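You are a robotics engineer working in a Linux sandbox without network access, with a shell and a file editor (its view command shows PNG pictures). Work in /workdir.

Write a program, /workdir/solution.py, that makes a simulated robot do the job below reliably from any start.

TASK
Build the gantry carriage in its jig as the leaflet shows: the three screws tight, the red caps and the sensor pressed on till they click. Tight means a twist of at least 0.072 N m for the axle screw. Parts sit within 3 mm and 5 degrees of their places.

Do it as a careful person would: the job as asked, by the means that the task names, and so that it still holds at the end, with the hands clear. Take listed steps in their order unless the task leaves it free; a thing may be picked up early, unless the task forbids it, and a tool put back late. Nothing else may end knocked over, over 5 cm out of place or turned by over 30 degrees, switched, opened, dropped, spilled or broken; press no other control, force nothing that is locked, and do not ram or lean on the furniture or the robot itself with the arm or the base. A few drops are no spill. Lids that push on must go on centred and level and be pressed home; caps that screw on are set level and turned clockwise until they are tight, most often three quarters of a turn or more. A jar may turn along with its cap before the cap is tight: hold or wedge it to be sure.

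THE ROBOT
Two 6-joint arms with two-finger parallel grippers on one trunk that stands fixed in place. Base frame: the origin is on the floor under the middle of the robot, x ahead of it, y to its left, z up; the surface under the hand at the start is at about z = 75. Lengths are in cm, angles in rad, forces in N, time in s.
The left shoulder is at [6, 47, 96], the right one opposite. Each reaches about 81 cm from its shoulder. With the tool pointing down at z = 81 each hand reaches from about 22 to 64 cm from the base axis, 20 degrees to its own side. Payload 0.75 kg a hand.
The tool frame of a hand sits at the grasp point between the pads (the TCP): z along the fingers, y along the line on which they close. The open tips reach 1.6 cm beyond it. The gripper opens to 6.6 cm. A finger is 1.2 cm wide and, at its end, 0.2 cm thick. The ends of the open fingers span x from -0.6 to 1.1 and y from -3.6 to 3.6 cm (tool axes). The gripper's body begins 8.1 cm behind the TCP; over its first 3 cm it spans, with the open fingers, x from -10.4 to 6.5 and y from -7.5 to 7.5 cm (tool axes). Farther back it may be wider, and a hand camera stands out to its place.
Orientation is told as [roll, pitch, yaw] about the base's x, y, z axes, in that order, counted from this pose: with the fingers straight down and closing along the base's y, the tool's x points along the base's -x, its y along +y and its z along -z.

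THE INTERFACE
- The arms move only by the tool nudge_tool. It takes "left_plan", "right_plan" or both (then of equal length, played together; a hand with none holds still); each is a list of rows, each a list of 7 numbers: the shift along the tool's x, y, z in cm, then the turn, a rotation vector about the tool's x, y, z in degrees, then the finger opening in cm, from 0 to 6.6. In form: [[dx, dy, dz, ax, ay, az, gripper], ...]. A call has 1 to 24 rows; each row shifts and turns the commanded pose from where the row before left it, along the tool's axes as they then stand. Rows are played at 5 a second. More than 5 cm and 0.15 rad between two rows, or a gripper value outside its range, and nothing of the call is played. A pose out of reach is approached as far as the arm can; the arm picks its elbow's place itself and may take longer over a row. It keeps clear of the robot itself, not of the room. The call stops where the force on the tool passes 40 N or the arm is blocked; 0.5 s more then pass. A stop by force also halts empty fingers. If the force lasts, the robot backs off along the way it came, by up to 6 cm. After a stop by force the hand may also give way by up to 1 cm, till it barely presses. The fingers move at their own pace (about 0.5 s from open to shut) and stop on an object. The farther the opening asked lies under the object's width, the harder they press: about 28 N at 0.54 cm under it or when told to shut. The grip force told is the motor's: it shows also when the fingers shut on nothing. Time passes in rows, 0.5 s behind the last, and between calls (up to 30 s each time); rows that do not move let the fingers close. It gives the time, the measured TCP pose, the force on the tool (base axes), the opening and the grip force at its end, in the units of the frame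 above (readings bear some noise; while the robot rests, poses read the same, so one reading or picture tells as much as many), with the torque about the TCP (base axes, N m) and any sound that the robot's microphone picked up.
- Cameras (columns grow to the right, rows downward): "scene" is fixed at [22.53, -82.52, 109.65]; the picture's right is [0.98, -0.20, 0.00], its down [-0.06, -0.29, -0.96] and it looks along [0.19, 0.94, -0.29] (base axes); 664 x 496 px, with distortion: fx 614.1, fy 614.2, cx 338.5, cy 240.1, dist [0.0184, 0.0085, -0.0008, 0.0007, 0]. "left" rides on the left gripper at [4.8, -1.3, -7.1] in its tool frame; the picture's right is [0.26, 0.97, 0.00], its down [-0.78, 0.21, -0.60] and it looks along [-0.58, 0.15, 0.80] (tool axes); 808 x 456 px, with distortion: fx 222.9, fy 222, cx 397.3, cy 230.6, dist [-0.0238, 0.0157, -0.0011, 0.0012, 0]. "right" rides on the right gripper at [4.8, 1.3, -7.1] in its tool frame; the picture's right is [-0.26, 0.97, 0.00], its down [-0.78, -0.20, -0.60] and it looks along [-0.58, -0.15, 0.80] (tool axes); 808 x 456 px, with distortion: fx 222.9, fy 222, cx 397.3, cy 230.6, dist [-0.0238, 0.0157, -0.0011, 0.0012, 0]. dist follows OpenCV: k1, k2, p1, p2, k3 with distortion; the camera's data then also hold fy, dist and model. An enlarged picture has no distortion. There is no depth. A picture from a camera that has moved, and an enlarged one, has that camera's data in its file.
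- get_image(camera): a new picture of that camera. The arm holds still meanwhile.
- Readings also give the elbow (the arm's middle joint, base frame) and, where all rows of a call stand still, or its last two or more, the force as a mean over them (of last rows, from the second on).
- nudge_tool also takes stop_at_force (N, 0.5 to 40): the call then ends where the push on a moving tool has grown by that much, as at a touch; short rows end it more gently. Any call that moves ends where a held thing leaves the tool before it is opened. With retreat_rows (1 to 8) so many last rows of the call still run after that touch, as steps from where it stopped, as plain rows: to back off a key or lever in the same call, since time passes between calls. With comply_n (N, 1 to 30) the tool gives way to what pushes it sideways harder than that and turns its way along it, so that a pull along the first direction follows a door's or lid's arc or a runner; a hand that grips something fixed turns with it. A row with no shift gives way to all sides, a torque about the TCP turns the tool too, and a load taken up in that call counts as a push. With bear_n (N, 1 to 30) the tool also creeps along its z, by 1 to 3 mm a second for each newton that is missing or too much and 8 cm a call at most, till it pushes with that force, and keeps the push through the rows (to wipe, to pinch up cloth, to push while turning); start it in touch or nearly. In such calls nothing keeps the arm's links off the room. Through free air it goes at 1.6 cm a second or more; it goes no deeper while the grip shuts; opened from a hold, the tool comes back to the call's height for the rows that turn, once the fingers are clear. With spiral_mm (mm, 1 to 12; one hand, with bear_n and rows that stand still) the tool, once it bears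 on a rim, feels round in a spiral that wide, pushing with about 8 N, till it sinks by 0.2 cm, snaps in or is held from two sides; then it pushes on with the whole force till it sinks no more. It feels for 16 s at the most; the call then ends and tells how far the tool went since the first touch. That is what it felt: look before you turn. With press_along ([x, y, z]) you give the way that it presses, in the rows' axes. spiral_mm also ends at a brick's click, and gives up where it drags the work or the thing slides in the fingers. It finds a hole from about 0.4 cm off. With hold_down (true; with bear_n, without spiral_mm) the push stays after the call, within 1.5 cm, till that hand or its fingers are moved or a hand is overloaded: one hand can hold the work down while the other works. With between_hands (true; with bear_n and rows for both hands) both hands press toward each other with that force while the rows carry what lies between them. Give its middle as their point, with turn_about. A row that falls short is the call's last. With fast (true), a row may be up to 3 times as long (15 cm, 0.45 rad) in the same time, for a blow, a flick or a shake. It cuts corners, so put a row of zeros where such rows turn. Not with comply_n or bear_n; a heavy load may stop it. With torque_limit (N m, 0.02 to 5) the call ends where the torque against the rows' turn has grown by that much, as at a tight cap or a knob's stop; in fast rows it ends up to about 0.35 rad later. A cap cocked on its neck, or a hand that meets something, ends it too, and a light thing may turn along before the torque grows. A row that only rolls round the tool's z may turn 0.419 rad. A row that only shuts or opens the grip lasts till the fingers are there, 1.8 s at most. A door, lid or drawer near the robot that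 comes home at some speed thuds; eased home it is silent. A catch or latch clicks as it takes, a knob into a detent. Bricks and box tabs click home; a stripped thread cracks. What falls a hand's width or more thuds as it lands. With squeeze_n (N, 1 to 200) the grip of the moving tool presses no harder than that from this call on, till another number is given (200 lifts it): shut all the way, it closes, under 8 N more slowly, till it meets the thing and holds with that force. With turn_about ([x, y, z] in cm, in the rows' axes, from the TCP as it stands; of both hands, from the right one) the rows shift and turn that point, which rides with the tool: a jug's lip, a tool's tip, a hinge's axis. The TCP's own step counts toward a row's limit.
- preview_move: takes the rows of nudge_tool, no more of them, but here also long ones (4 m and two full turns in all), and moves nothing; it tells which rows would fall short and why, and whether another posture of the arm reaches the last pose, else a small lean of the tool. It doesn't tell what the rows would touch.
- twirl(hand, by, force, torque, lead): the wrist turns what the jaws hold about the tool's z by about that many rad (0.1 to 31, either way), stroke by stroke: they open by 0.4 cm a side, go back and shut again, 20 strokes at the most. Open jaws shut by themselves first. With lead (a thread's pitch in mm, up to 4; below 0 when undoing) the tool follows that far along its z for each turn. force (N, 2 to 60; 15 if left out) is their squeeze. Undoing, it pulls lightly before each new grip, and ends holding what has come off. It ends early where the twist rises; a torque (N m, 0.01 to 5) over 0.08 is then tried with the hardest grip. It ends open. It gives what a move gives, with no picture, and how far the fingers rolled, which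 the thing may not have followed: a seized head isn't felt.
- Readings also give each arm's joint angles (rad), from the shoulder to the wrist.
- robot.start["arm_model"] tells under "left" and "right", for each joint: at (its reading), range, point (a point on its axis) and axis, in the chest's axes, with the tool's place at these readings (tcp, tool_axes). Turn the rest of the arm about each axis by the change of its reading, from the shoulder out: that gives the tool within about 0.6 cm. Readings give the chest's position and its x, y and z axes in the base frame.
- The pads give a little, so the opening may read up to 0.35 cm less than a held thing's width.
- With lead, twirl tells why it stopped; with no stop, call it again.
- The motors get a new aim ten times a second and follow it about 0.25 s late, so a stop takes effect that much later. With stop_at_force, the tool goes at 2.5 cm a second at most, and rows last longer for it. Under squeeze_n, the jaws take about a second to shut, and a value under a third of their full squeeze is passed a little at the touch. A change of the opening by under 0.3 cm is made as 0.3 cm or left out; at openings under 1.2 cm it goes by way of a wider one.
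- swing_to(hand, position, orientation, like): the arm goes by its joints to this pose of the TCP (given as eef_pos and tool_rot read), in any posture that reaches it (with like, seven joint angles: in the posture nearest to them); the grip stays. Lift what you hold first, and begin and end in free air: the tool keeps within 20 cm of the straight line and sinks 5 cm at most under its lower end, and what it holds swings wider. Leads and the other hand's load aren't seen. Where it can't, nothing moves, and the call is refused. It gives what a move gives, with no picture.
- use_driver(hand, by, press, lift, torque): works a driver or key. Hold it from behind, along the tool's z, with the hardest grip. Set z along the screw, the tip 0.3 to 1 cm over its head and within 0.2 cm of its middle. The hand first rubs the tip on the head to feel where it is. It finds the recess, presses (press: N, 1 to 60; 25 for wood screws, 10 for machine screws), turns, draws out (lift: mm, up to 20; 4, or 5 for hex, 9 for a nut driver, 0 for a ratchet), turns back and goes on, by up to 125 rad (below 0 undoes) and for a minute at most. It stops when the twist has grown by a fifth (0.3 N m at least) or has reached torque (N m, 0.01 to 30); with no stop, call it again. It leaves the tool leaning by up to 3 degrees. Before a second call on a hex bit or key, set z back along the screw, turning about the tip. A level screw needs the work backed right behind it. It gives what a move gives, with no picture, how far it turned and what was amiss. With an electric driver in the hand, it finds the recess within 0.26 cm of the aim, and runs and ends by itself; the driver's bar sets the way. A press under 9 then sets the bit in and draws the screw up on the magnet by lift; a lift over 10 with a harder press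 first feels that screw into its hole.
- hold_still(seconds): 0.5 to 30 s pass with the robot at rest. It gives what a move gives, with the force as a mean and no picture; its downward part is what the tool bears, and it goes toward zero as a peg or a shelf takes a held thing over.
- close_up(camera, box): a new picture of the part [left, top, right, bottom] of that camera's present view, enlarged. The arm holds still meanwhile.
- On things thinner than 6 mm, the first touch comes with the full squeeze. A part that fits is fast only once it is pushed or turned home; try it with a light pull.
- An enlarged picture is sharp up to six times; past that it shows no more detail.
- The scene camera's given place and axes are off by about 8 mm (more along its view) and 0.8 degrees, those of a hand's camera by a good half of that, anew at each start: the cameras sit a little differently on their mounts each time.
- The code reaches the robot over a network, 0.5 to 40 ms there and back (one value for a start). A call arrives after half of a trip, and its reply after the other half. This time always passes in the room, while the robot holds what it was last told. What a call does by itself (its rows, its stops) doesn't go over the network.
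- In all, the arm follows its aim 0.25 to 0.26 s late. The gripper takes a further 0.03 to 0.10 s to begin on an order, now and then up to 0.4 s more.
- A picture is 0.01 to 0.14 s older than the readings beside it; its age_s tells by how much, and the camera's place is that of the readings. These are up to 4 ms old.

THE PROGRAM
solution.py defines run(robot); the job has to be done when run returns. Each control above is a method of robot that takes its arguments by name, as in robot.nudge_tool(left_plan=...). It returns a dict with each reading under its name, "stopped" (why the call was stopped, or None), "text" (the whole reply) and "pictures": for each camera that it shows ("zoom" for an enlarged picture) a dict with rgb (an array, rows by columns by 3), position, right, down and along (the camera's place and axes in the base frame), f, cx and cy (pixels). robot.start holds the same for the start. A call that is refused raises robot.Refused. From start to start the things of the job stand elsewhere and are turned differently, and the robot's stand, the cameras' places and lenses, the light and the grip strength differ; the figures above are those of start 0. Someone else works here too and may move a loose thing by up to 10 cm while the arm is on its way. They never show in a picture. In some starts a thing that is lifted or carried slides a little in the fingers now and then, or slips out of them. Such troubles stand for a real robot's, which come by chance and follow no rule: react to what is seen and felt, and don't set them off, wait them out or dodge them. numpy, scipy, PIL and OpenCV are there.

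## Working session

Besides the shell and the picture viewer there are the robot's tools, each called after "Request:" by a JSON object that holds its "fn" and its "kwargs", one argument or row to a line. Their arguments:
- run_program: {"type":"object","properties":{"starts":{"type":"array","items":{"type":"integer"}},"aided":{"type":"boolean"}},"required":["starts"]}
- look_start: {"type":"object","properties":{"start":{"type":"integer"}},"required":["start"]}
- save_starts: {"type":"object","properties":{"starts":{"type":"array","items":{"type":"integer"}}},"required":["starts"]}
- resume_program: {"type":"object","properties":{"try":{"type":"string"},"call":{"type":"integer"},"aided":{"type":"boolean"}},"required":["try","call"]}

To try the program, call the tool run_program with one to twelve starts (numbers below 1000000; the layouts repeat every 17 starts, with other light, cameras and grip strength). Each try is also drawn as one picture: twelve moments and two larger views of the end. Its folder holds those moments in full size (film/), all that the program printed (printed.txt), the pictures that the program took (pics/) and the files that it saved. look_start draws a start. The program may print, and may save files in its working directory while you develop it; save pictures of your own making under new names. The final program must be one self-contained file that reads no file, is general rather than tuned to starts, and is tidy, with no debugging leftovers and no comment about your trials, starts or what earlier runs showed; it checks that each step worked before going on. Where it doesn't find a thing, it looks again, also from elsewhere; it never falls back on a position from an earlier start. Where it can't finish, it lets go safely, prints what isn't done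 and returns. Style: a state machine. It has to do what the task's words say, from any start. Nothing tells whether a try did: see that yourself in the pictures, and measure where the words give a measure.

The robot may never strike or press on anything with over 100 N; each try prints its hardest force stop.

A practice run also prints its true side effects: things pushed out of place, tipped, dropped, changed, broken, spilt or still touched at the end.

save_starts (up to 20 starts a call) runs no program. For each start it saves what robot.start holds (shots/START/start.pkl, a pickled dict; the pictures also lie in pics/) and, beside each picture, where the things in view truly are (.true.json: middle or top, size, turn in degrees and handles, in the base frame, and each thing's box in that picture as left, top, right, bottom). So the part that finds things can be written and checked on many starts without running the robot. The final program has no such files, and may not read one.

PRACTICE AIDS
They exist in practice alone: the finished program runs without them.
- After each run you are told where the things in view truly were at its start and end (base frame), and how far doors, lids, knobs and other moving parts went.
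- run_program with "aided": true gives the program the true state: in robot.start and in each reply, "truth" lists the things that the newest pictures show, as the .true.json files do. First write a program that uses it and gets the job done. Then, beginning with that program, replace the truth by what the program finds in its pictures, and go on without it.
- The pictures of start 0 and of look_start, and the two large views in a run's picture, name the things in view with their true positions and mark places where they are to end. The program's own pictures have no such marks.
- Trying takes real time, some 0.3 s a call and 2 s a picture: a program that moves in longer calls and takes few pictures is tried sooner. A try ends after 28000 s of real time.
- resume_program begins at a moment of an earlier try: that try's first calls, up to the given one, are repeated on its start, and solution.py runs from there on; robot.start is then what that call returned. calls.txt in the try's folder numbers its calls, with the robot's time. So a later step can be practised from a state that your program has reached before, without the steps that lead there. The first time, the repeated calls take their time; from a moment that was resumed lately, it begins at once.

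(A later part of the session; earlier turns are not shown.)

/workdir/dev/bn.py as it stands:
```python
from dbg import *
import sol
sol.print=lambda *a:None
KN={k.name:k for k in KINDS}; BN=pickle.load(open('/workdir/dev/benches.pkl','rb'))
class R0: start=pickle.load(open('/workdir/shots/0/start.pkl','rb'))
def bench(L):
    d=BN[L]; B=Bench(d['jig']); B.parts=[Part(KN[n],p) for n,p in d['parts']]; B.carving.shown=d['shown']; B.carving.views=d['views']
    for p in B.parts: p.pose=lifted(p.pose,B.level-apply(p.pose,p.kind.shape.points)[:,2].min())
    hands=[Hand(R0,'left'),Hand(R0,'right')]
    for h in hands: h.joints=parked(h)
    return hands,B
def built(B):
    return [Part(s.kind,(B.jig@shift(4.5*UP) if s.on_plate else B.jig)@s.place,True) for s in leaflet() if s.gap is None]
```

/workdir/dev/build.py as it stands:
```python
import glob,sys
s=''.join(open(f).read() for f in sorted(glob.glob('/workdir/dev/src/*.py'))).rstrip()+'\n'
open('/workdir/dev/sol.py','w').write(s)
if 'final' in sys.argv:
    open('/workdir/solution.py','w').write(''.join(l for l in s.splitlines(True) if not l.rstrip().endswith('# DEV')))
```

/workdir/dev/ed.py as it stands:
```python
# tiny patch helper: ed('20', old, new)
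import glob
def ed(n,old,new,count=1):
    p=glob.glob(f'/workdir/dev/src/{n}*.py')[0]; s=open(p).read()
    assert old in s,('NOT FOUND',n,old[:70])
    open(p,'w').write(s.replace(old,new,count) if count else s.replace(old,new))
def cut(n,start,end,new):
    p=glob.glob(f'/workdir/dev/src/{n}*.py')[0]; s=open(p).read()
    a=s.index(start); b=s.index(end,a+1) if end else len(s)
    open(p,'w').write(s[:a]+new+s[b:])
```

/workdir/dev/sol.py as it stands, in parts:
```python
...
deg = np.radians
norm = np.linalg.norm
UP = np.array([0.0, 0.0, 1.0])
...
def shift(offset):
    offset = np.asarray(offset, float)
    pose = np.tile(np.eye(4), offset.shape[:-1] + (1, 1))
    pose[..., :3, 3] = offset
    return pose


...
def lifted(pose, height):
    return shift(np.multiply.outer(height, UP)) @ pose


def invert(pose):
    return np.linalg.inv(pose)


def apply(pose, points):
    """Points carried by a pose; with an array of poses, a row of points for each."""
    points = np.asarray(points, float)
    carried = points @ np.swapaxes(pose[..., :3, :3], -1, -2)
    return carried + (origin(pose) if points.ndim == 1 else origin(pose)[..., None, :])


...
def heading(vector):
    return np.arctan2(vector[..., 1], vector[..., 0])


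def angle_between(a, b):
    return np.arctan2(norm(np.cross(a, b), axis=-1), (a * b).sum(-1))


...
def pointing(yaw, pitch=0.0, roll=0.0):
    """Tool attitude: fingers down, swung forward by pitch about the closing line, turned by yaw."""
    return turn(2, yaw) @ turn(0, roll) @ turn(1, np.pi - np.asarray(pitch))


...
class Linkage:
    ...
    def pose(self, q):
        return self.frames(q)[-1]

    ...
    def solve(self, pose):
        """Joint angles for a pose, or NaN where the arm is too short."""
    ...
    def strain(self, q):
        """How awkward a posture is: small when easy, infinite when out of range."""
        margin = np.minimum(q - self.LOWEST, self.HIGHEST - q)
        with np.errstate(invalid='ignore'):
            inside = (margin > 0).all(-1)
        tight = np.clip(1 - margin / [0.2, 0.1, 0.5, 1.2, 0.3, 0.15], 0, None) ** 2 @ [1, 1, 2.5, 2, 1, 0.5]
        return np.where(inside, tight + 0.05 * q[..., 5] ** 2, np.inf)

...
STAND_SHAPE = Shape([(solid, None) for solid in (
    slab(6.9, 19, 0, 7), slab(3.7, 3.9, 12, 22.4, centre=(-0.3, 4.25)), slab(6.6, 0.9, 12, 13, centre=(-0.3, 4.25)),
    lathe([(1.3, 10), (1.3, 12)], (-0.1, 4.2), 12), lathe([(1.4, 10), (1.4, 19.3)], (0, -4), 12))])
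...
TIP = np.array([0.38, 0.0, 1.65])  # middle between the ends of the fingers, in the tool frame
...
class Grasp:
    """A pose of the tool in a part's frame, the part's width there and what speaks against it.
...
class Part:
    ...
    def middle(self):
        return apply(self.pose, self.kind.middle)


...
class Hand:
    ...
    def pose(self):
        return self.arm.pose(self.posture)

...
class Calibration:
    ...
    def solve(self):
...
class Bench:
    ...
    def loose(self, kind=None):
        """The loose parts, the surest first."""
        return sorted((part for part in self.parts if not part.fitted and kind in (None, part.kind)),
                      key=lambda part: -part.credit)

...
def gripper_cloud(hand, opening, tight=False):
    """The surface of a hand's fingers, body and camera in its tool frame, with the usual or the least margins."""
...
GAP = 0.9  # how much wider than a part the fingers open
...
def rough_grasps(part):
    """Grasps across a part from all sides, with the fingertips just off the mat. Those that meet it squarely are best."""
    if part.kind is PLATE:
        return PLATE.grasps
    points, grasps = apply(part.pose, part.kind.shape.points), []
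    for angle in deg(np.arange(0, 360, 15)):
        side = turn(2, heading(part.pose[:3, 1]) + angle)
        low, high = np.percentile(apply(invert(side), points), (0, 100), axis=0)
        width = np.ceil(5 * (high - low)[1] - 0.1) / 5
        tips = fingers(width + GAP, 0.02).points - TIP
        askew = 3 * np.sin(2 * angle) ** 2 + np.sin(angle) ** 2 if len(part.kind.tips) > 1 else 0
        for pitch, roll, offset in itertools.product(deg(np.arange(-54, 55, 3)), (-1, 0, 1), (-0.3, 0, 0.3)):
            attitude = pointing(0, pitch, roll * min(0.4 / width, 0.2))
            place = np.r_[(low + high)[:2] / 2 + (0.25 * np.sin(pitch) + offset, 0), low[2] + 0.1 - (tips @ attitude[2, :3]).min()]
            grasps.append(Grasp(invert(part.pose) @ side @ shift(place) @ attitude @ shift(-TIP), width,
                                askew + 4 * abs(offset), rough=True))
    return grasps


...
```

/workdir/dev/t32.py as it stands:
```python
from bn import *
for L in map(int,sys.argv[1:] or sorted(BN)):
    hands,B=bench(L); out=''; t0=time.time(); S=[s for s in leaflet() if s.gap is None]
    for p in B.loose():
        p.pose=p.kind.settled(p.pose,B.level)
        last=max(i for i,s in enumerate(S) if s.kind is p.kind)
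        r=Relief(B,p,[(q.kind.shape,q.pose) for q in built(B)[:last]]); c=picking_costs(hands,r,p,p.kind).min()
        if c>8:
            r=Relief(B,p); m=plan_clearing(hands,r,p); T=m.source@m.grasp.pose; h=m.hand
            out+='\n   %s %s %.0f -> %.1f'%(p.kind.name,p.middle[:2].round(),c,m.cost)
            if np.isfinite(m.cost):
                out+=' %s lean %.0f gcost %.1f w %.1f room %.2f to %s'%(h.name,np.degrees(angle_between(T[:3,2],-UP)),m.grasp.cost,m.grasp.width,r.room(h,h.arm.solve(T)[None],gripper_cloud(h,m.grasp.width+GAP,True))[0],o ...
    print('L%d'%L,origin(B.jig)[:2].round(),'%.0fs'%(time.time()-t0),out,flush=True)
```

```bash
cd /workdir/dev; python3 - <<'E'
from ed import *
cut('70','        for pitch, roll, offset in','    return grasps','''        for pitch, roll in itertools.product(deg(np.arange(-54, 55, 3)), (-1, 0, 1)):
            attitude = pointing(0, pitch, roll * min(0.4 / width, 0.2))
            place = np.r_[(low + high)[:2] / 2 + (0.25 * np.sin(pitch), 0), low[2] + 0.1 - (tips @ attitude[2, :3]).min()]
            poses = invert(part.pose) @ side @ shift(place + offsets) @ attitude @ shift(-TIP)
            grasps += [Grasp(pose, width, askew + 4 * norm(offset), rough=True) for pose, offset in zip(poses, offsets)]
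''')
ed('70',"    for angle in deg(np.arange(0, 360, 15)):\n        side","    offsets = 0.32 * np.array(list(itertools.product((-1, 0, 1), (-1, 0, 1), (0,))))\n    for angle in deg(np.arange(0, 360, 15)):\n        side")
E
python3 build.py; time python3 t32.py 3 6 16; cat > t39.py <<'E'
from bn import *
for L,xy in((3,(61,-7)),(16,(62,-4))):
  hands,B=bench(L); p=min(B.loose(),key=lambda p:norm(p.middle[:2]-xy)); G=rough_grasps(p); h=hands[1]
  T=p.pose@np.array([g.pose for g in G]); q=h.arm.solve(T); ok=np.isfinite(h.arm.strain(q)+h.arm.strain(h.arm.solve(lifted(T,3))))
  st=B.fittings[STAND_SHAPE]; out=[]
  for k in np.flatnonzero(ok):
    c=gripper_cloud(h,G[k].width+GAP); P=apply(T[k],c[:,:3])
    if P[:,2].min()<B.level: continue
    P=apply(invert(st),P); d=np.min([(P@pl[:,:3].T+pl[:,3]).max(1) for pl in STAND_SHAPE.planes],0)-np.where(c[:,3]>1,3,0)
    out.append((round(d.min(),2),c[d.argmin(),:3],G[k].width,round(G[k].cost,1),np.degrees([T[k][2,1],heading(T[k][:3,2]),angle_between(T[k][:3,2],-UP)]).round(),q[k]))
  out.sort(key=lambda o:-o[0]); [print(*o) for o in out[:5]]
E
python3 t39.py
```

```text
L3 [44.  6.] 5s 
   round spacer [56. -5.] inf -> 5.4 right lean 42 gcost 0.0 w 1.6 room 0.17 to [ 26. -18.]
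   idler cap [ 51. -10.] inf -> 3.1 right lean 12 gcost 0.0 w 1.4 room 0.17 to [ 26. -26.]
   guide wheel [61. -7.] inf -> inf
   axle screw [ 61. -10.] inf -> inf
L6 [45. -4.] 2s 
   axle screw [62. -0.] inf -> 14.7 left lean 46 gcost 2.6 w 1.8 room 3.07 to [25. 23.]
L16 [45.  6.] 2s 
   axle screw [63. -4.] inf -> inf
-0.88 [ 2.13 -3.06 -4.65] 4.0 1.3 [-6. 24. 30.] [ 0.66  1.12  0.77 -0.19  0.75  0.16]
-0.97 [ 2.13 -3.06 -4.65] 4.0 0.0 [-6. 22. 28.] [ 0.66  1.15  0.68 -0.17  0.85  0.14]
-1.03 [ 5.76  0.4  -6.25] 4.0 1.8 [-6. 24. 30.] [ 0.66  1.12  0.77 -0.18  0.74  0.15]
-1.06 [ 2.13 -3.06 -4.65] 4.0 1.8 [-6. 22. 28.] [ 0.66  1.13  0.73 -0.17  0.82  0.14]
-1.06 [ 2.13 -3.06 -4.65] 4.0 1.8 [-6. 24. 30.] [ 0.67  1.12  0.77 -0.19  0.75  0.16]
-0.37 [ 2.37 -4.15 -7.05] 1.4 4.8 [-11.  20.  46.] [ 0.74  1.15  0.83 -0.64  0.48  0.58]
-0.44 [ 2.5 -5.  -8.1] 1.4 4.3 [-11.  21.  49.] [ 0.74  1.14  0.87 -0.75  0.41  0.7 ]
-0.44 [ 2.5 -5.  -8.1] 1.4 4.8 [-11.  21.  49.] [ 0.73  1.16  0.84 -0.73  0.43  0.67]
-0.51 [ 2.37 -4.15 -7.05] 1.4 4.3 [-11.  21.  49.] [ 0.73  1.16  0.84 -0.73  0.42  0.66]
-0.56 [ 2.37 -4.15 -7.05] 1.4 4.8 [-11.  21.  49.] [ 0.74  1.13  0.9  -0.78  0.4   0.73]
real	0m9.585s
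user	0m9.280s
sys	0m0.429s
```

```bash
cd /workdir/dev; wc -l src/*.py; cat src/10_geometry.py src/20_shapes.py src/25_kinds.py
```

```text
   178 src/10_geometry.py
   159 src/20_shapes.py
    96 src/25_kinds.py
   248 src/30_pictures.py
   217 src/40_hand.py
    59 src/50_calibration.py
   168 src/60_bench.py
    94 src/65_room.py
   135 src/70_plan.py
    97 src/75_wrench.py
    79 src/80_survey.py
    34 src/85_steps.py
   498 src/90_assembly.py
  2062 total
"""Builds the gantry carriage in its jig, step by step as the leaflet shows.

The hands first survey the bench and calibrate themselves on the jig. Every part then goes through
one state machine: find it, plan a grasp, pick it, fit it and inspect the result. Parts that lie
the wrong way up or out of the fitting hand's reach are set down once more on the way.
Lengths are in cm, angles in rad, forces in N. A pose is a 4 x 4 matrix.
"""
import itertools
from collections import Counter
from contextlib import suppress
from dataclasses import dataclass, field, replace
from enum import Enum, auto
from functools import cached_property

import cv2
import numpy as np
from scipy import ndimage
from scipy.optimize import least_squares, minimize
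from scipy.spatial import ConvexHull
from scipy.spatial.transform import Rotation

deg = np.radians
norm = np.linalg.norm
UP = np.array([0.0, 0.0, 1.0])
BENCH_TOP = 75.0


class Trouble(Exception):
    """A step did not work out; the state machine decides what to try next."""


# ------------------------------------------------------------------------------------------ poses

def turn(axis, angle):
    """Pose that turns about coordinate axis 0, 1 or 2; an array of angles gives an array of poses."""
    angle = np.asarray(angle, float)
    pose = np.tile(np.eye(4), angle.shape + (1, 1))
    i, j = (axis + 1) % 3, (axis + 2) % 3
    pose[..., i, i] = pose[..., j, j] = np.cos(angle)
    pose[..., j, i] = np.sin(angle)
    pose[..., i, j] = -np.sin(angle)
    return pose


def shift(offset):
    offset = np.asarray(offset, float)
    pose = np.tile(np.eye(4), offset.shape[:-1] + (1, 1))
    pose[..., :3, 3] = offset
    return pose


def origin(pose):
    return pose[..., :3, 3]


def moved_to(pose, point):
    return shift(point - origin(pose)) @ pose


def lifted(pose, height):
    return shift(np.multiply.outer(height, UP)) @ pose


def invert(pose):
    return np.linalg.inv(pose)


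def apply(pose, points):
    """Points carried by a pose; with an array of poses, a row of points for each."""
    points = np.asarray(points, float)
    carried = points @ np.swapaxes(pose[..., :3, :3], -1, -2)
    return carried + (origin(pose) if points.ndim == 1 else origin(pose)[..., None, :])


def from_twist(twist):
    """Pose from a rotation vector followed by a shift."""
    pose = shift(twist[3:])
    pose[:3, :3] = Rotation.from_rotvec(twist[:3]).as_matrix()
    return pose


def to_twist(pose):
    return np.concatenate([Rotation.from_matrix(pose[..., :3, :3]).as_rotvec(), origin(pose)], -1)


def heading(vector):
    return np.arctan2(vector[..., 1], vector[..., 0])


def angle_between(a, b):
    return np.arctan2(norm(np.cross(a, b), axis=-1), (a * b).sum(-1))


def spread(angles, lengths):
    """Standard deviations of a twist: three angles in degrees and three lengths."""
    return np.r_[deg(np.broadcast_to(angles, 3)), np.broadcast_to(lengths, 3)]


def pointing(yaw, pitch=0.0, roll=0.0):
    """Tool attitude: fingers down, swung forward by pitch about the closing line, turned by yaw."""
    return turn(2, yaw) @ turn(0, roll) @ turn(1, np.pi - np.asarray(pitch))


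# ------------------------------------------------------------------------------------- kinematics

class Linkage:
    """The six joints of one arm. The side is +1 for the left arm and -1 for the right."""
    UPPER, CRANK, FORE, HAND = np.hypot(30.0, 6.0), np.arctan2(6.0, 30.0), 30.0, 19.97
    LOWEST = np.array([-1.2, -1.5, 0.62, -2.0, 0.33, -2.88])
    HIGHEST = np.array([1.6, 1.16, 2.75, 2.0, 2.08, 2.88])

    def __init__(self, side):
        self.sign = -side
        self.shoulder = np.array([6.0, 47.0 * side, 96.0])

    def frames(self, q):
        """The frame behind each joint, then that of the tool."""
        q = np.moveaxis(np.asarray(q), -1, 0)
        waist = shift(self.shoulder) @ turn(2, self.sign * q[0])
        upper = waist @ turn(1, q[1])
        fore = upper @ shift([6.0, 0.0, 30.0]) @ turn(1, q[2])
        wrist = fore @ shift(self.FORE * UP) @ turn(2, self.sign * q[3])
        bent = wrist @ turn(1, q[4])
        rolled = bent @ turn(2, self.sign * q[5])
        return waist, upper, fore, wrist, bent, rolled, rolled @ shift(self.HAND * UP)

    def pose(self, q):
        return self.frames(q)[-1]

    def steps(self, postures):
        """The twists from each posture's tool pose to the next, in the tool's axes."""
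        poses = self.pose(postures)
        return to_twist(invert(poses[:-1]) @ poses[1:])

    def jacobian(self, q, point):
        """How the joints turn the tool (rows 0 to 2) and move a point riding on it (rows 3 to 5)."""
        frames = self.frames(q)[:6]
        axes = np.array([f[:3, k] * (self.sign if k == 2 else 1) for f, k in zip(frames, (2, 1, 1, 2, 1, 2))])
        return np.vstack([axes.T, np.cross(axes, point - origin(np.array(frames))).T])

    def solve(self, pose):
        """Joint angles for a pose, or NaN where the arm is too short."""
        wrist = origin(pose) - self.HAND * pose[..., :3, 2] - self.shoulder
        cosine = ((wrist ** 2).sum(-1) - self.UPPER ** 2 - self.FORE ** 2) / (2 * self.UPPER * self.FORE)
        bend = np.arccos(np.where(abs(cosine) < 1, cosine, np.nan))
        lean = (np.arctan2(norm(wrist[..., :2], axis=-1), wrist[..., 2])
                - np.arctan2(self.FORE * np.sin(bend), self.UPPER + self.FORE * np.cos(bend)))
        rest = turn(1, -lean - bend) @ turn(2, -heading(wrist)) @ pose
        return np.stack([self.sign * heading(wrist), lean - self.CRANK, bend + self.CRANK,
                         self.sign * heading(rest[..., :3, 2]), np.arccos(np.clip(rest[..., 2, 2], -1, 1)),
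                         self.sign * np.arctan2(rest[..., 2, 1], -rest[..., 2, 0])], -1)

    def raised(self, q, height):
        """The posture with the tool so much higher, leaning outward where the arm would be too short."""
        pose = self.pose(q)
        outward = turn(2, heading(origin(pose) - self.shoulder))
        leans = outward @ turn(1, -deg(np.arange(40))) @ invert(outward)
        postures = self.solve(moved_to(leans @ pose, origin(pose) + height * UP))
        return postures[np.argmax(postures[:, 2] > min(q[2], self.LOWEST[2]) - 0.01)]

    def strain(self, q):
        """How awkward a posture is: small when easy, infinite when out of range."""
        margin = np.minimum(q - self.LOWEST, self.HIGHEST - q)
        with np.errstate(invalid='ignore'):
            inside = (margin > 0).all(-1)
        tight = np.clip(1 - margin / [0.2, 0.1, 0.5, 1.2, 0.3, 0.15], 0, None) ** 2 @ [1, 1, 2.5, 2, 1, 0.5]
        return np.where(inside, tight + 0.05 * q[..., 5] ** 2, np.inf)

    def load(self, q):
        """Rough torque of the arm's own weight about each joint, in N m."""
        elbow, wrist, tool = (origin(self.frames(q)[k]) for k in (2, 3, 6))
        torque = np.zeros(6)
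        for point, weight, joints in (((self.shoulder + elbow) / 2, 8, 2), ((elbow + wrist) / 2, 8, 3),
                                      (0.6 * wrist + 0.4 * tool, 9, 6)):
            torque[:joints] -= weight * self.jacobian(q, point)[5, :joints] / 100
        return torque


# ----------------------------------------------------------------------------------------- shapes

# Colour step from the outside to the inside of an edge; 'any' takes a step of whatever colour.
EDGE_COLOURS = dict(purple=(0, -0.9, 0.9), warm=(0.7, 0, -0.7), red=(0.8, -0.8, 0), blue=(0, -0.8, 0.8),
                    light=(0.35, 0.35, 0.35), dark=(-0.35, -0.35, -0.35), any=(0, 0, 0))


def circle(radius, z, centre=(0, 0), corners=32):
    a = np.arange(corners) * 2 * np.pi / corners
    return np.c_[centre[0] + radius * np.cos(a), centre[1] + radius * np.sin(a), np.full(corners, z)]


def oblong(length, width, z, radius=0.0, centre=(0, 0)):
    arc = np.linspace(0, np.pi / 2, 5 if radius else 1)
    corners = [np.c_[sx * (length / 2 - radius) + radius * np.cos(arc + k * np.pi / 2),
                     sy * (width / 2 - radius) + radius * np.sin(arc + k * np.pi / 2)]
               for k, (sx, sy) in enumerate(((1, 1), (-1, 1), (-1, -1), (1, -1)))]
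    return np.c_[np.vstack(corners) + centre, np.full(4 * len(arc), z)]


def lathe(profile, centre=(0, 0), corners=32):
    return np.vstack([circle(radius, z, centre, corners) for radius, z in profile])


def slab(length, width, bottom, top, radius=0.0, bevel=0.0, centre=(0, 0)):
    levels = ((bevel, bottom), (0, bottom + bevel), (0, top - bevel), (bevel, top))
    return np.unique(np.vstack([oblong(length - 2 * inset, width - 2 * inset, z, max(radius - inset, 0), centre)
                                for inset, z in levels]), axis=0)


class Shape:
    """Convex solids and flat outlines on them, each with the colour step that shows at its edges.

    A bore is a prism along z, given by its corners, that can be seen through. The solids of a plain shape do not
    stand out against each other. Blur tells how far an edge may show beside its place.
    """

    def __init__(self, solids, outlines=(), bore=None, plain=False, blur=0.01):
        self.bore, self.plain, self.blur = bore, plain, blur
        self.solids = [points for points, _ in solids]
        self.points = np.vstack(self.solids)
        self.planes, edges = [], []
        for points, colour in solids:
            hull = ConvexHull(points)
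            self.planes.append(np.unique(hull.equations.round(5), axis=0))
            normals = hull.equations[:, :3]
            for face, k in itertools.product(range(len(normals) if colour else 0), range(3)):
                other = hull.neighbors[face, k]
                if other > face and normals[face] @ normals[other] < 0.99999:
                    ends = points[np.delete(hull.simplices[face], k)]
                    edges.append([*ends, normals[face], normals[other], normals[face] + normals[other],
                                  EDGE_COLOURS[colour]])
        for points, colour in outlines:
            following = np.roll(points, -1, 0)
            normal = np.cross(points, following).sum(0)
            normal /= norm(normal)
            edges += [[a, b, normal, np.zeros(3), np.cross(b - a, normal), EDGE_COLOURS[colour]]
                      for a, b in zip(points, following)]
        edges = np.array(edges, float).reshape(-1, 6, 3).transpose(1, 0, 2)
        self.start, self.end, self.face, self.other_face, self.outward, self.colour = edges

    def hides(self, eye, points, margin=-0.015):
        """Which of the points lie behind one of the solids, grown by the margin."""
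        hidden = np.zeros(len(points), bool)
        for planes in self.planes:
            slope = (points - eye) @ planes[:, :3].T
            crossing = (margin - planes[:, :3] @ eye - planes[:, 3]) / np.where(abs(slope) < 1e-9, 1e-9, slope)
            enter, leave = np.where(slope < 0, crossing, 0).max(1), np.where(slope >= 0, crossing, 9).min(1)
            hidden |= (enter < leave) & (enter < 1 - 0.12 / norm(points - eye, axis=1))
        if self.bore is not None:
            mouth = points + (eye - points) * ((self.bore[0, 2] - points[:, 2]) / (eye[2] - points[:, 2]))[:, None]
            sides = ConvexHull(self.bore[:, :2]).equations
            hidden &= (np.stack([mouth, points])[..., :2] @ sides[:, :2].T + sides[:, 2]).max((0, 2)) > 0.002
        return hidden

    def visible_edges(self, eye, gap):
        """Edge points an angle apart as seen from the eye, with their direction, outward side and colour."""
        sight = eye - (self.start + self.end) / 2
        distance = norm(sight, axis=1)
        grazing = 0.12 * distance * ~self.other_face.any(1)
        shown = np.flatnonzero(((self.face * sight).sum(1) > grazing) != ((self.other_face * sight).sum(1) > 0))
        along = self.end - self.start
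        lengths = (norm(np.cross(along, sight), axis=1) / distance ** 2)[shown]
        marks = np.arange(gap / 2, lengths.sum(), gap)
        k = np.searchsorted(np.cumsum(lengths), marks)
        edge = shown[k]
        points = self.end[edge] - ((np.cumsum(lengths)[k] - marks) / lengths[k])[:, None] * along[edge]
        keep = ~self.hides(eye, points)
        if self.plain:
            keep &= ~(self.other_face[edge].any(1) & self.hides(eye, 2 * (points + 0.1 * self.outward[edge]) - eye))
        return points[keep], along[edge][keep], self.outward[edge][keep], self.colour[edge][keep]


def tube(shape, bore, corners=32, outlines=()):
    """A hollow part as it shows against any background, with both rims of its bore, which tell its tilt."""
    rims = [circle(bore, z, corners=corners) for z in (0.08, shape.points[:, 2].max() - 0.08)]
    return Shape([(solid, 'any') for solid in shape.solids], [(rim, 'any') for rim in rims] + list(outlines), rims[1])


# The jig's frame lies on the bench under its middle, with x towards the pair of posts.
POSTS = ((3.6, 4.2), (3.6, -4.2), (-3.6, 0.0))
BASE_TOP, POST_TOP = 1.35, 4.5
PINS, STUD = ((-2.0, 3.8), (-2.0, -3.8)), (3.8, 0.0)
PLATE_TOP, PIN_FOOT, PIN_TOP, STUD_TOP = 0.6, 0.8, 3.1, 1.3

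JIG = Shape([(slab(14.4, 16.4, 0, 0.57, 0.6, 0.04), 'dark'), (slab(11, 13, 0.57, BASE_TOP, 0.75, 0.05), None)]
            + [(slab(*size, 0.57, 1.2, 0, 0.1, (sx * x, sy * y)), 'warm')
               for size, x, y in (((0.8, 2.0), 5.93, 4.7), ((2.0, 0.8), 3.7, 6.93)) for sx in (1, -1) for sy in (1, -1)]
            + [(lathe([(0.5, BASE_TOP), (0.5, POST_TOP - 0.1), (0.4, POST_TOP)], post), 'any') for post in POSTS],
            [(oblong(11, 13, BASE_TOP, 0.75), 'purple'), (oblong(1.1, 4.4, BASE_TOP + 0.01, 0, (0.6, 0)), 'light')])

ROUND_SPACER_SHAPE = Shape([(lathe([(0.74, 0), (0.8, 0.06), (0.8, 0.94), (0.74, 1)]), None)],
                           [(circle(0.8, 0.945), 'light'), (circle(0.52, 0.92), 'dark')])
HEX_SPACER_SHAPE = Shape([(lathe([(0.92, 0), (0.98, 0.05), (0.98, 0.95), (0.92, 1)], corners=6), None)],
                         [(circle(0.98, 0.955, corners=6), 'warm'), (circle(0.52, 0.92, corners=6), 'dark')])
BEARING = [(circle(1.15, 1.1), 'dark'), (circle(0.73, 1.1), 'light')]
WHEEL_SHAPE = Shape([(lathe([(1.61, 0), (1.95, 0.3), (1.95, 0.8), (1.61, 1.1)]), 'light')], BEARING)
PLATE_SHAPE = Shape([(slab(10.4, 12.4, 0, PLATE_TOP, 0.7, 0.04), None),
               (slab(2.4, 3.6, 0.5, 2.6, 0.25, 0.1, (0.2, 0)), 'dark'), (slab(0.7, 1.3, 0.55, STUD_TOP, 0, 0.08, STUD), 'warm')]
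              + [(lathe(profile, pin), 'any') for pin in PINS for profile in (
                  [(0.4, PIN_FOOT), (0.4, PIN_TOP - 0.12), (0.28, PIN_TOP)], [(0.6, PLATE_TOP), (0.6, PIN_FOOT)])],
              [(oblong(10.3, 12.3, PLATE_TOP, 0.65), 'light')] + [(circle(0.35, PLATE_TOP, post), 'any') for post in POSTS])
SHANK, HEAD = [(0.18, 0), (0.25, 0.1), (0.25, 1.2)], [(0.455, 1.2), (0.455, 1.41), (0.435, 1.53), (0.365, 1.6)]
SCREW_SHAPE = Shape([(lathe(profile, corners=16), 'any') for profile in (SHANK, HEAD)],
                    [(circle(radius, 1.6, corners=16), 'any') for radius in (0.275, 0.365)])
SCREW_RINGS = lathe(SHANK + HEAD + [(0.275, 1.601), (0.01, 1.601)], corners=16).reshape(-1, 16, 3)
SCREW_FACETS = np.stack([SCREW_RINGS[:-1], np.roll(SCREW_RINGS[:-1], -1, 1), np.roll(SCREW_RINGS[1:], -1, 1),
                         SCREW_RINGS[1:]], 2).reshape(-1, 4, 3)
IDLER_SHAPE = Shape([(lathe([(1.2, 0), (1.2, 0.1), (1.05, 0.2)]), 'blue'), (lathe([(1.05, 0.2), (1.05, 1.2)]), None),
               (lathe([(1.05, 1.2), (1.2, 1.3), (1.2, 1.4)]), 'blue')], [(circle(0.5, 1.4), 'dark')])
CAP_SHAPE = Shape([(lathe([(0.67, 0), (0.7, 0.03), (0.7, 0.98), (0.58, 1.1)]), 'red')])
SENSOR_SHAPE = Shape([(slab(1.56, 2.76, 0, 0.98, 0, 0.05), 'dark')]
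                     + [(slab(1.56, 0.87, 0.93, 2.16, 0, 0.05, (0, y)), 'dark') for y in (0.945, -0.945)],
                     [(circle(0.14, 2.17, (0, y), 12), 'red') for y in (0.945, -0.945)], plain=True, blur=0.06)

# The stand with its two drivers and the screw bar are not needed, but they are in the way.
STAND_SHAPE = Shape([(solid, None) for solid in (
    slab(6.9, 19, 0, 7), slab(3.7, 3.9, 12, 22.4, centre=(-0.3, 4.25)), slab(6.6, 0.9, 12, 13, centre=(-0.3, 4.25)),
    lathe([(1.3, 10), (1.3, 12)], (-0.1, 4.2), 12), lathe([(1.4, 10), (1.4, 19.3)], (0, -4), 12))])
BAR_SHAPE = Shape([(slab(3.2, 12.5, 0, 1.7), None), (slab(2, 15.6, 0, 0.3), None)])
JIG_FITTINGS = ((STAND_SHAPE, shift([12.0, -25.0, 0])), (BAR_SHAPE, shift([3.0, -20.5, 0])))

TIP = np.array([0.38, 0.0, 1.65])  # middle between the ends of the fingers, in the tool frame
TIP_HALF_WIDTH = 0.49


def finger_section(depth, opening):
    """Corners of one finger's cross-section, so far behind its end."""
    taper = min(depth, 7.5)
    xs = (TIP[0] - TIP_HALF_WIDTH - 0.36 * taper, TIP[0] + TIP_HALF_WIDTH + 0.2 * taper)
    ys = (opening / 2 + 0.097 * taper, opening / 2 + min(0.16 + 0.447 * depth, 3.0))
    return np.array([(x, y, TIP[2] - depth) for x in xs for y in ys])


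def fingers(opening, length=9.5):
    finger = np.vstack([finger_section(min(depth, length), opening) for depth in (0, 6.4, 9.5)])
    return Shape([(finger, 'dark'), (finger * [1, -1, 1], 'dark')])


# ------------------------------------------------------------------------------------------ parts

@dataclass
class Grasp:
    """A pose of the tool in a part's frame, the part's width there and what speaks against it.

    A rough grasp does not hold the part in a known way, and serves only to carry it elsewhere.
    """
    pose: np.ndarray
    width: float
    cost: float
    rough: bool = False

    def holds(self, opening):
        return (0.3 if self.rough else self.width - 0.45) < opening < self.width + 0.2


def pinches(centre, width, reach, pitches, yaws=(0,), offsets=(0,)):
    """Grasps whose fingertips go so far beyond a point of the part, from several directions (degrees)."""
    return [Grasp(shift(centre) @ pointing(deg(yaw), deg(pitch)) @ shift([offset, 0, reach] - TIP), width, abs(offset))
            for yaw, pitch, offset in itertools.product(yaws, pitches, offsets)]


@dataclass(eq=False)
class Kind:
    """A sort of part. Its frame lies in the middle of its underside, as it sits in the carriage."""
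    name: str
    shape: Shape
    colour: str
    folds: int  # how often it looks the same in a turn about its axis
    grasps: list
    tips: tuple = (0,)  # the ways it is found lying, in degrees about its y axis
    rests: tuple = (0,)  # the ways it may be set down; from nearly upright it rights itself
    close_shape: Shape = None  # what shows of it from close by, off the mat
    clicks: bool = False
    least_score: float = 0.62  # how well a picture must match for it to count as found

    def __post_init__(self):
        self.close_shape = self.close_shape or self.shape
        self.symmetries = turn(2, np.arange(self.folds) * 2 * np.pi / self.folds)
        self.middle = self.shape.points[:, 2].max() / 2 * UP
        self.radius = norm(self.shape.points - self.middle, axis=1).max()

    def lying(self, place, yaw, tip):
        """Its pose with the middle over a place on the bench."""
        pose = turn(1, deg(tip)) @ shift(-self.middle)
        return shift(place - apply(pose, self.shape.points)[:, 2].min() * UP) @ turn(2, yaw) @ pose

    def settled(self, pose, level):
        """How it comes to lie on the bench from about this pose."""
        tip = min(self.tips, key=lambda tip: abs(deg(tip) - angle_between(pose[:3, 2], UP)))
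        yaw = heading(pose[:3, 2]) if tip else heading(pose[:3, 1]) - np.pi / 2
        return self.lying(np.r_[apply(pose, self.middle)[:2], level], yaw, tip)

    def guesses(self, place, yaw):
        """The ways it may lie at a place, of which the first has this yaw."""
        turns = {SCREW: 12, SENSOR: 20}.get(self) or {ROUND: 1, 6: 3}.get(self.folds, 8)
        yaws = yaw + np.arange(turns) * 2 * np.pi / turns / (6 if self.folds == 6 else 1)
        return [self.lying(place, yaw, tip) for yaw in yaws for tip in self.tips]


ROUND = 24
LEANS = range(-45, 46, 5)
ROUND_SPACER = Kind('round spacer', ROUND_SPACER_SHAPE, 'grey', ROUND, pinches((0, 0, 0.62), 1.6, 0.27, LEANS),
                    close_shape=tube(ROUND_SPACER_SHAPE, 0.52))
HEX_SPACER = Kind('hexagon spacer', HEX_SPACER_SHAPE, 'yellow', 6, pinches((0, 0, 0.62), 1.7, 0.27, LEANS),
                  close_shape=tube(HEX_SPACER_SHAPE, 0.52, 6))
WHEEL = Kind('guide wheel', WHEEL_SHAPE, 'grey', ROUND, pinches((0, 0, 0.6), 3.9, 0.32, LEANS),
             close_shape=tube(WHEEL_SHAPE, 0.52, outlines=BEARING))
PLATE = Kind('tool plate', PLATE_SHAPE, 'grey', 1, pinches((0.2, 0, 1.7), 3.6, 0.5, LEANS, (0, 180))
             + pinches((0.2, 0, 1.7), 2.4, 0.5, LEANS, (90, 270)))
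SCREW = Kind('axle screw', SCREW_SHAPE, 'grey', ROUND,
             pinches((0, 0, 1.34), 0.9, 0.22, range(-110, 111, 5), offsets=(-0.16, 0, 0.16)), (78, 115), (78,))
IDLER = Kind('belt idler', IDLER_SHAPE, 'blue', ROUND, pinches((0, 0, 0.9), 2.4, 0.4, LEANS),
             close_shape=tube(IDLER_SHAPE, 0.42))
CAP = Kind('idler cap', CAP_SHAPE, 'red', ROUND, pinches((0, 0, 0.7), 1.4, 0.3, LEANS), clicks=True)
SENSOR = Kind('home sensor', SENSOR_SHAPE, 'black', 2, pinches((0, 0, 1.2), 2.8, 0.35, range(-120, 121, 10))
              + [Grasp(shift([0, y, 1.1]) @ turn(1, deg(side)) @ grasp.pose, 2.2, 0.5) for y in (-0.85, 0.85)
                 for side in (-90, 90) for grasp in pinches((0, 0, 0), 2.2, 0.3, LEANS, (90, 270))], (90, 0), (90, 0, 20),
              clicks=True, least_score=0.45)
KINDS = (ROUND_SPACER, HEX_SPACER, WHEEL, PLATE, SCREW, IDLER, CAP, SENSOR)


@dataclass(eq=False)
class Part:
    kind: Kind
    pose: np.ndarray
    fitted: bool = False
    credit: float = 1.0  # how sure it is that there is such a part
    failed_grasps: list = field(default_factory=list)  # tool poses

    @property
    def middle(self):
        return apply(self.pose, self.kind.middle)
```

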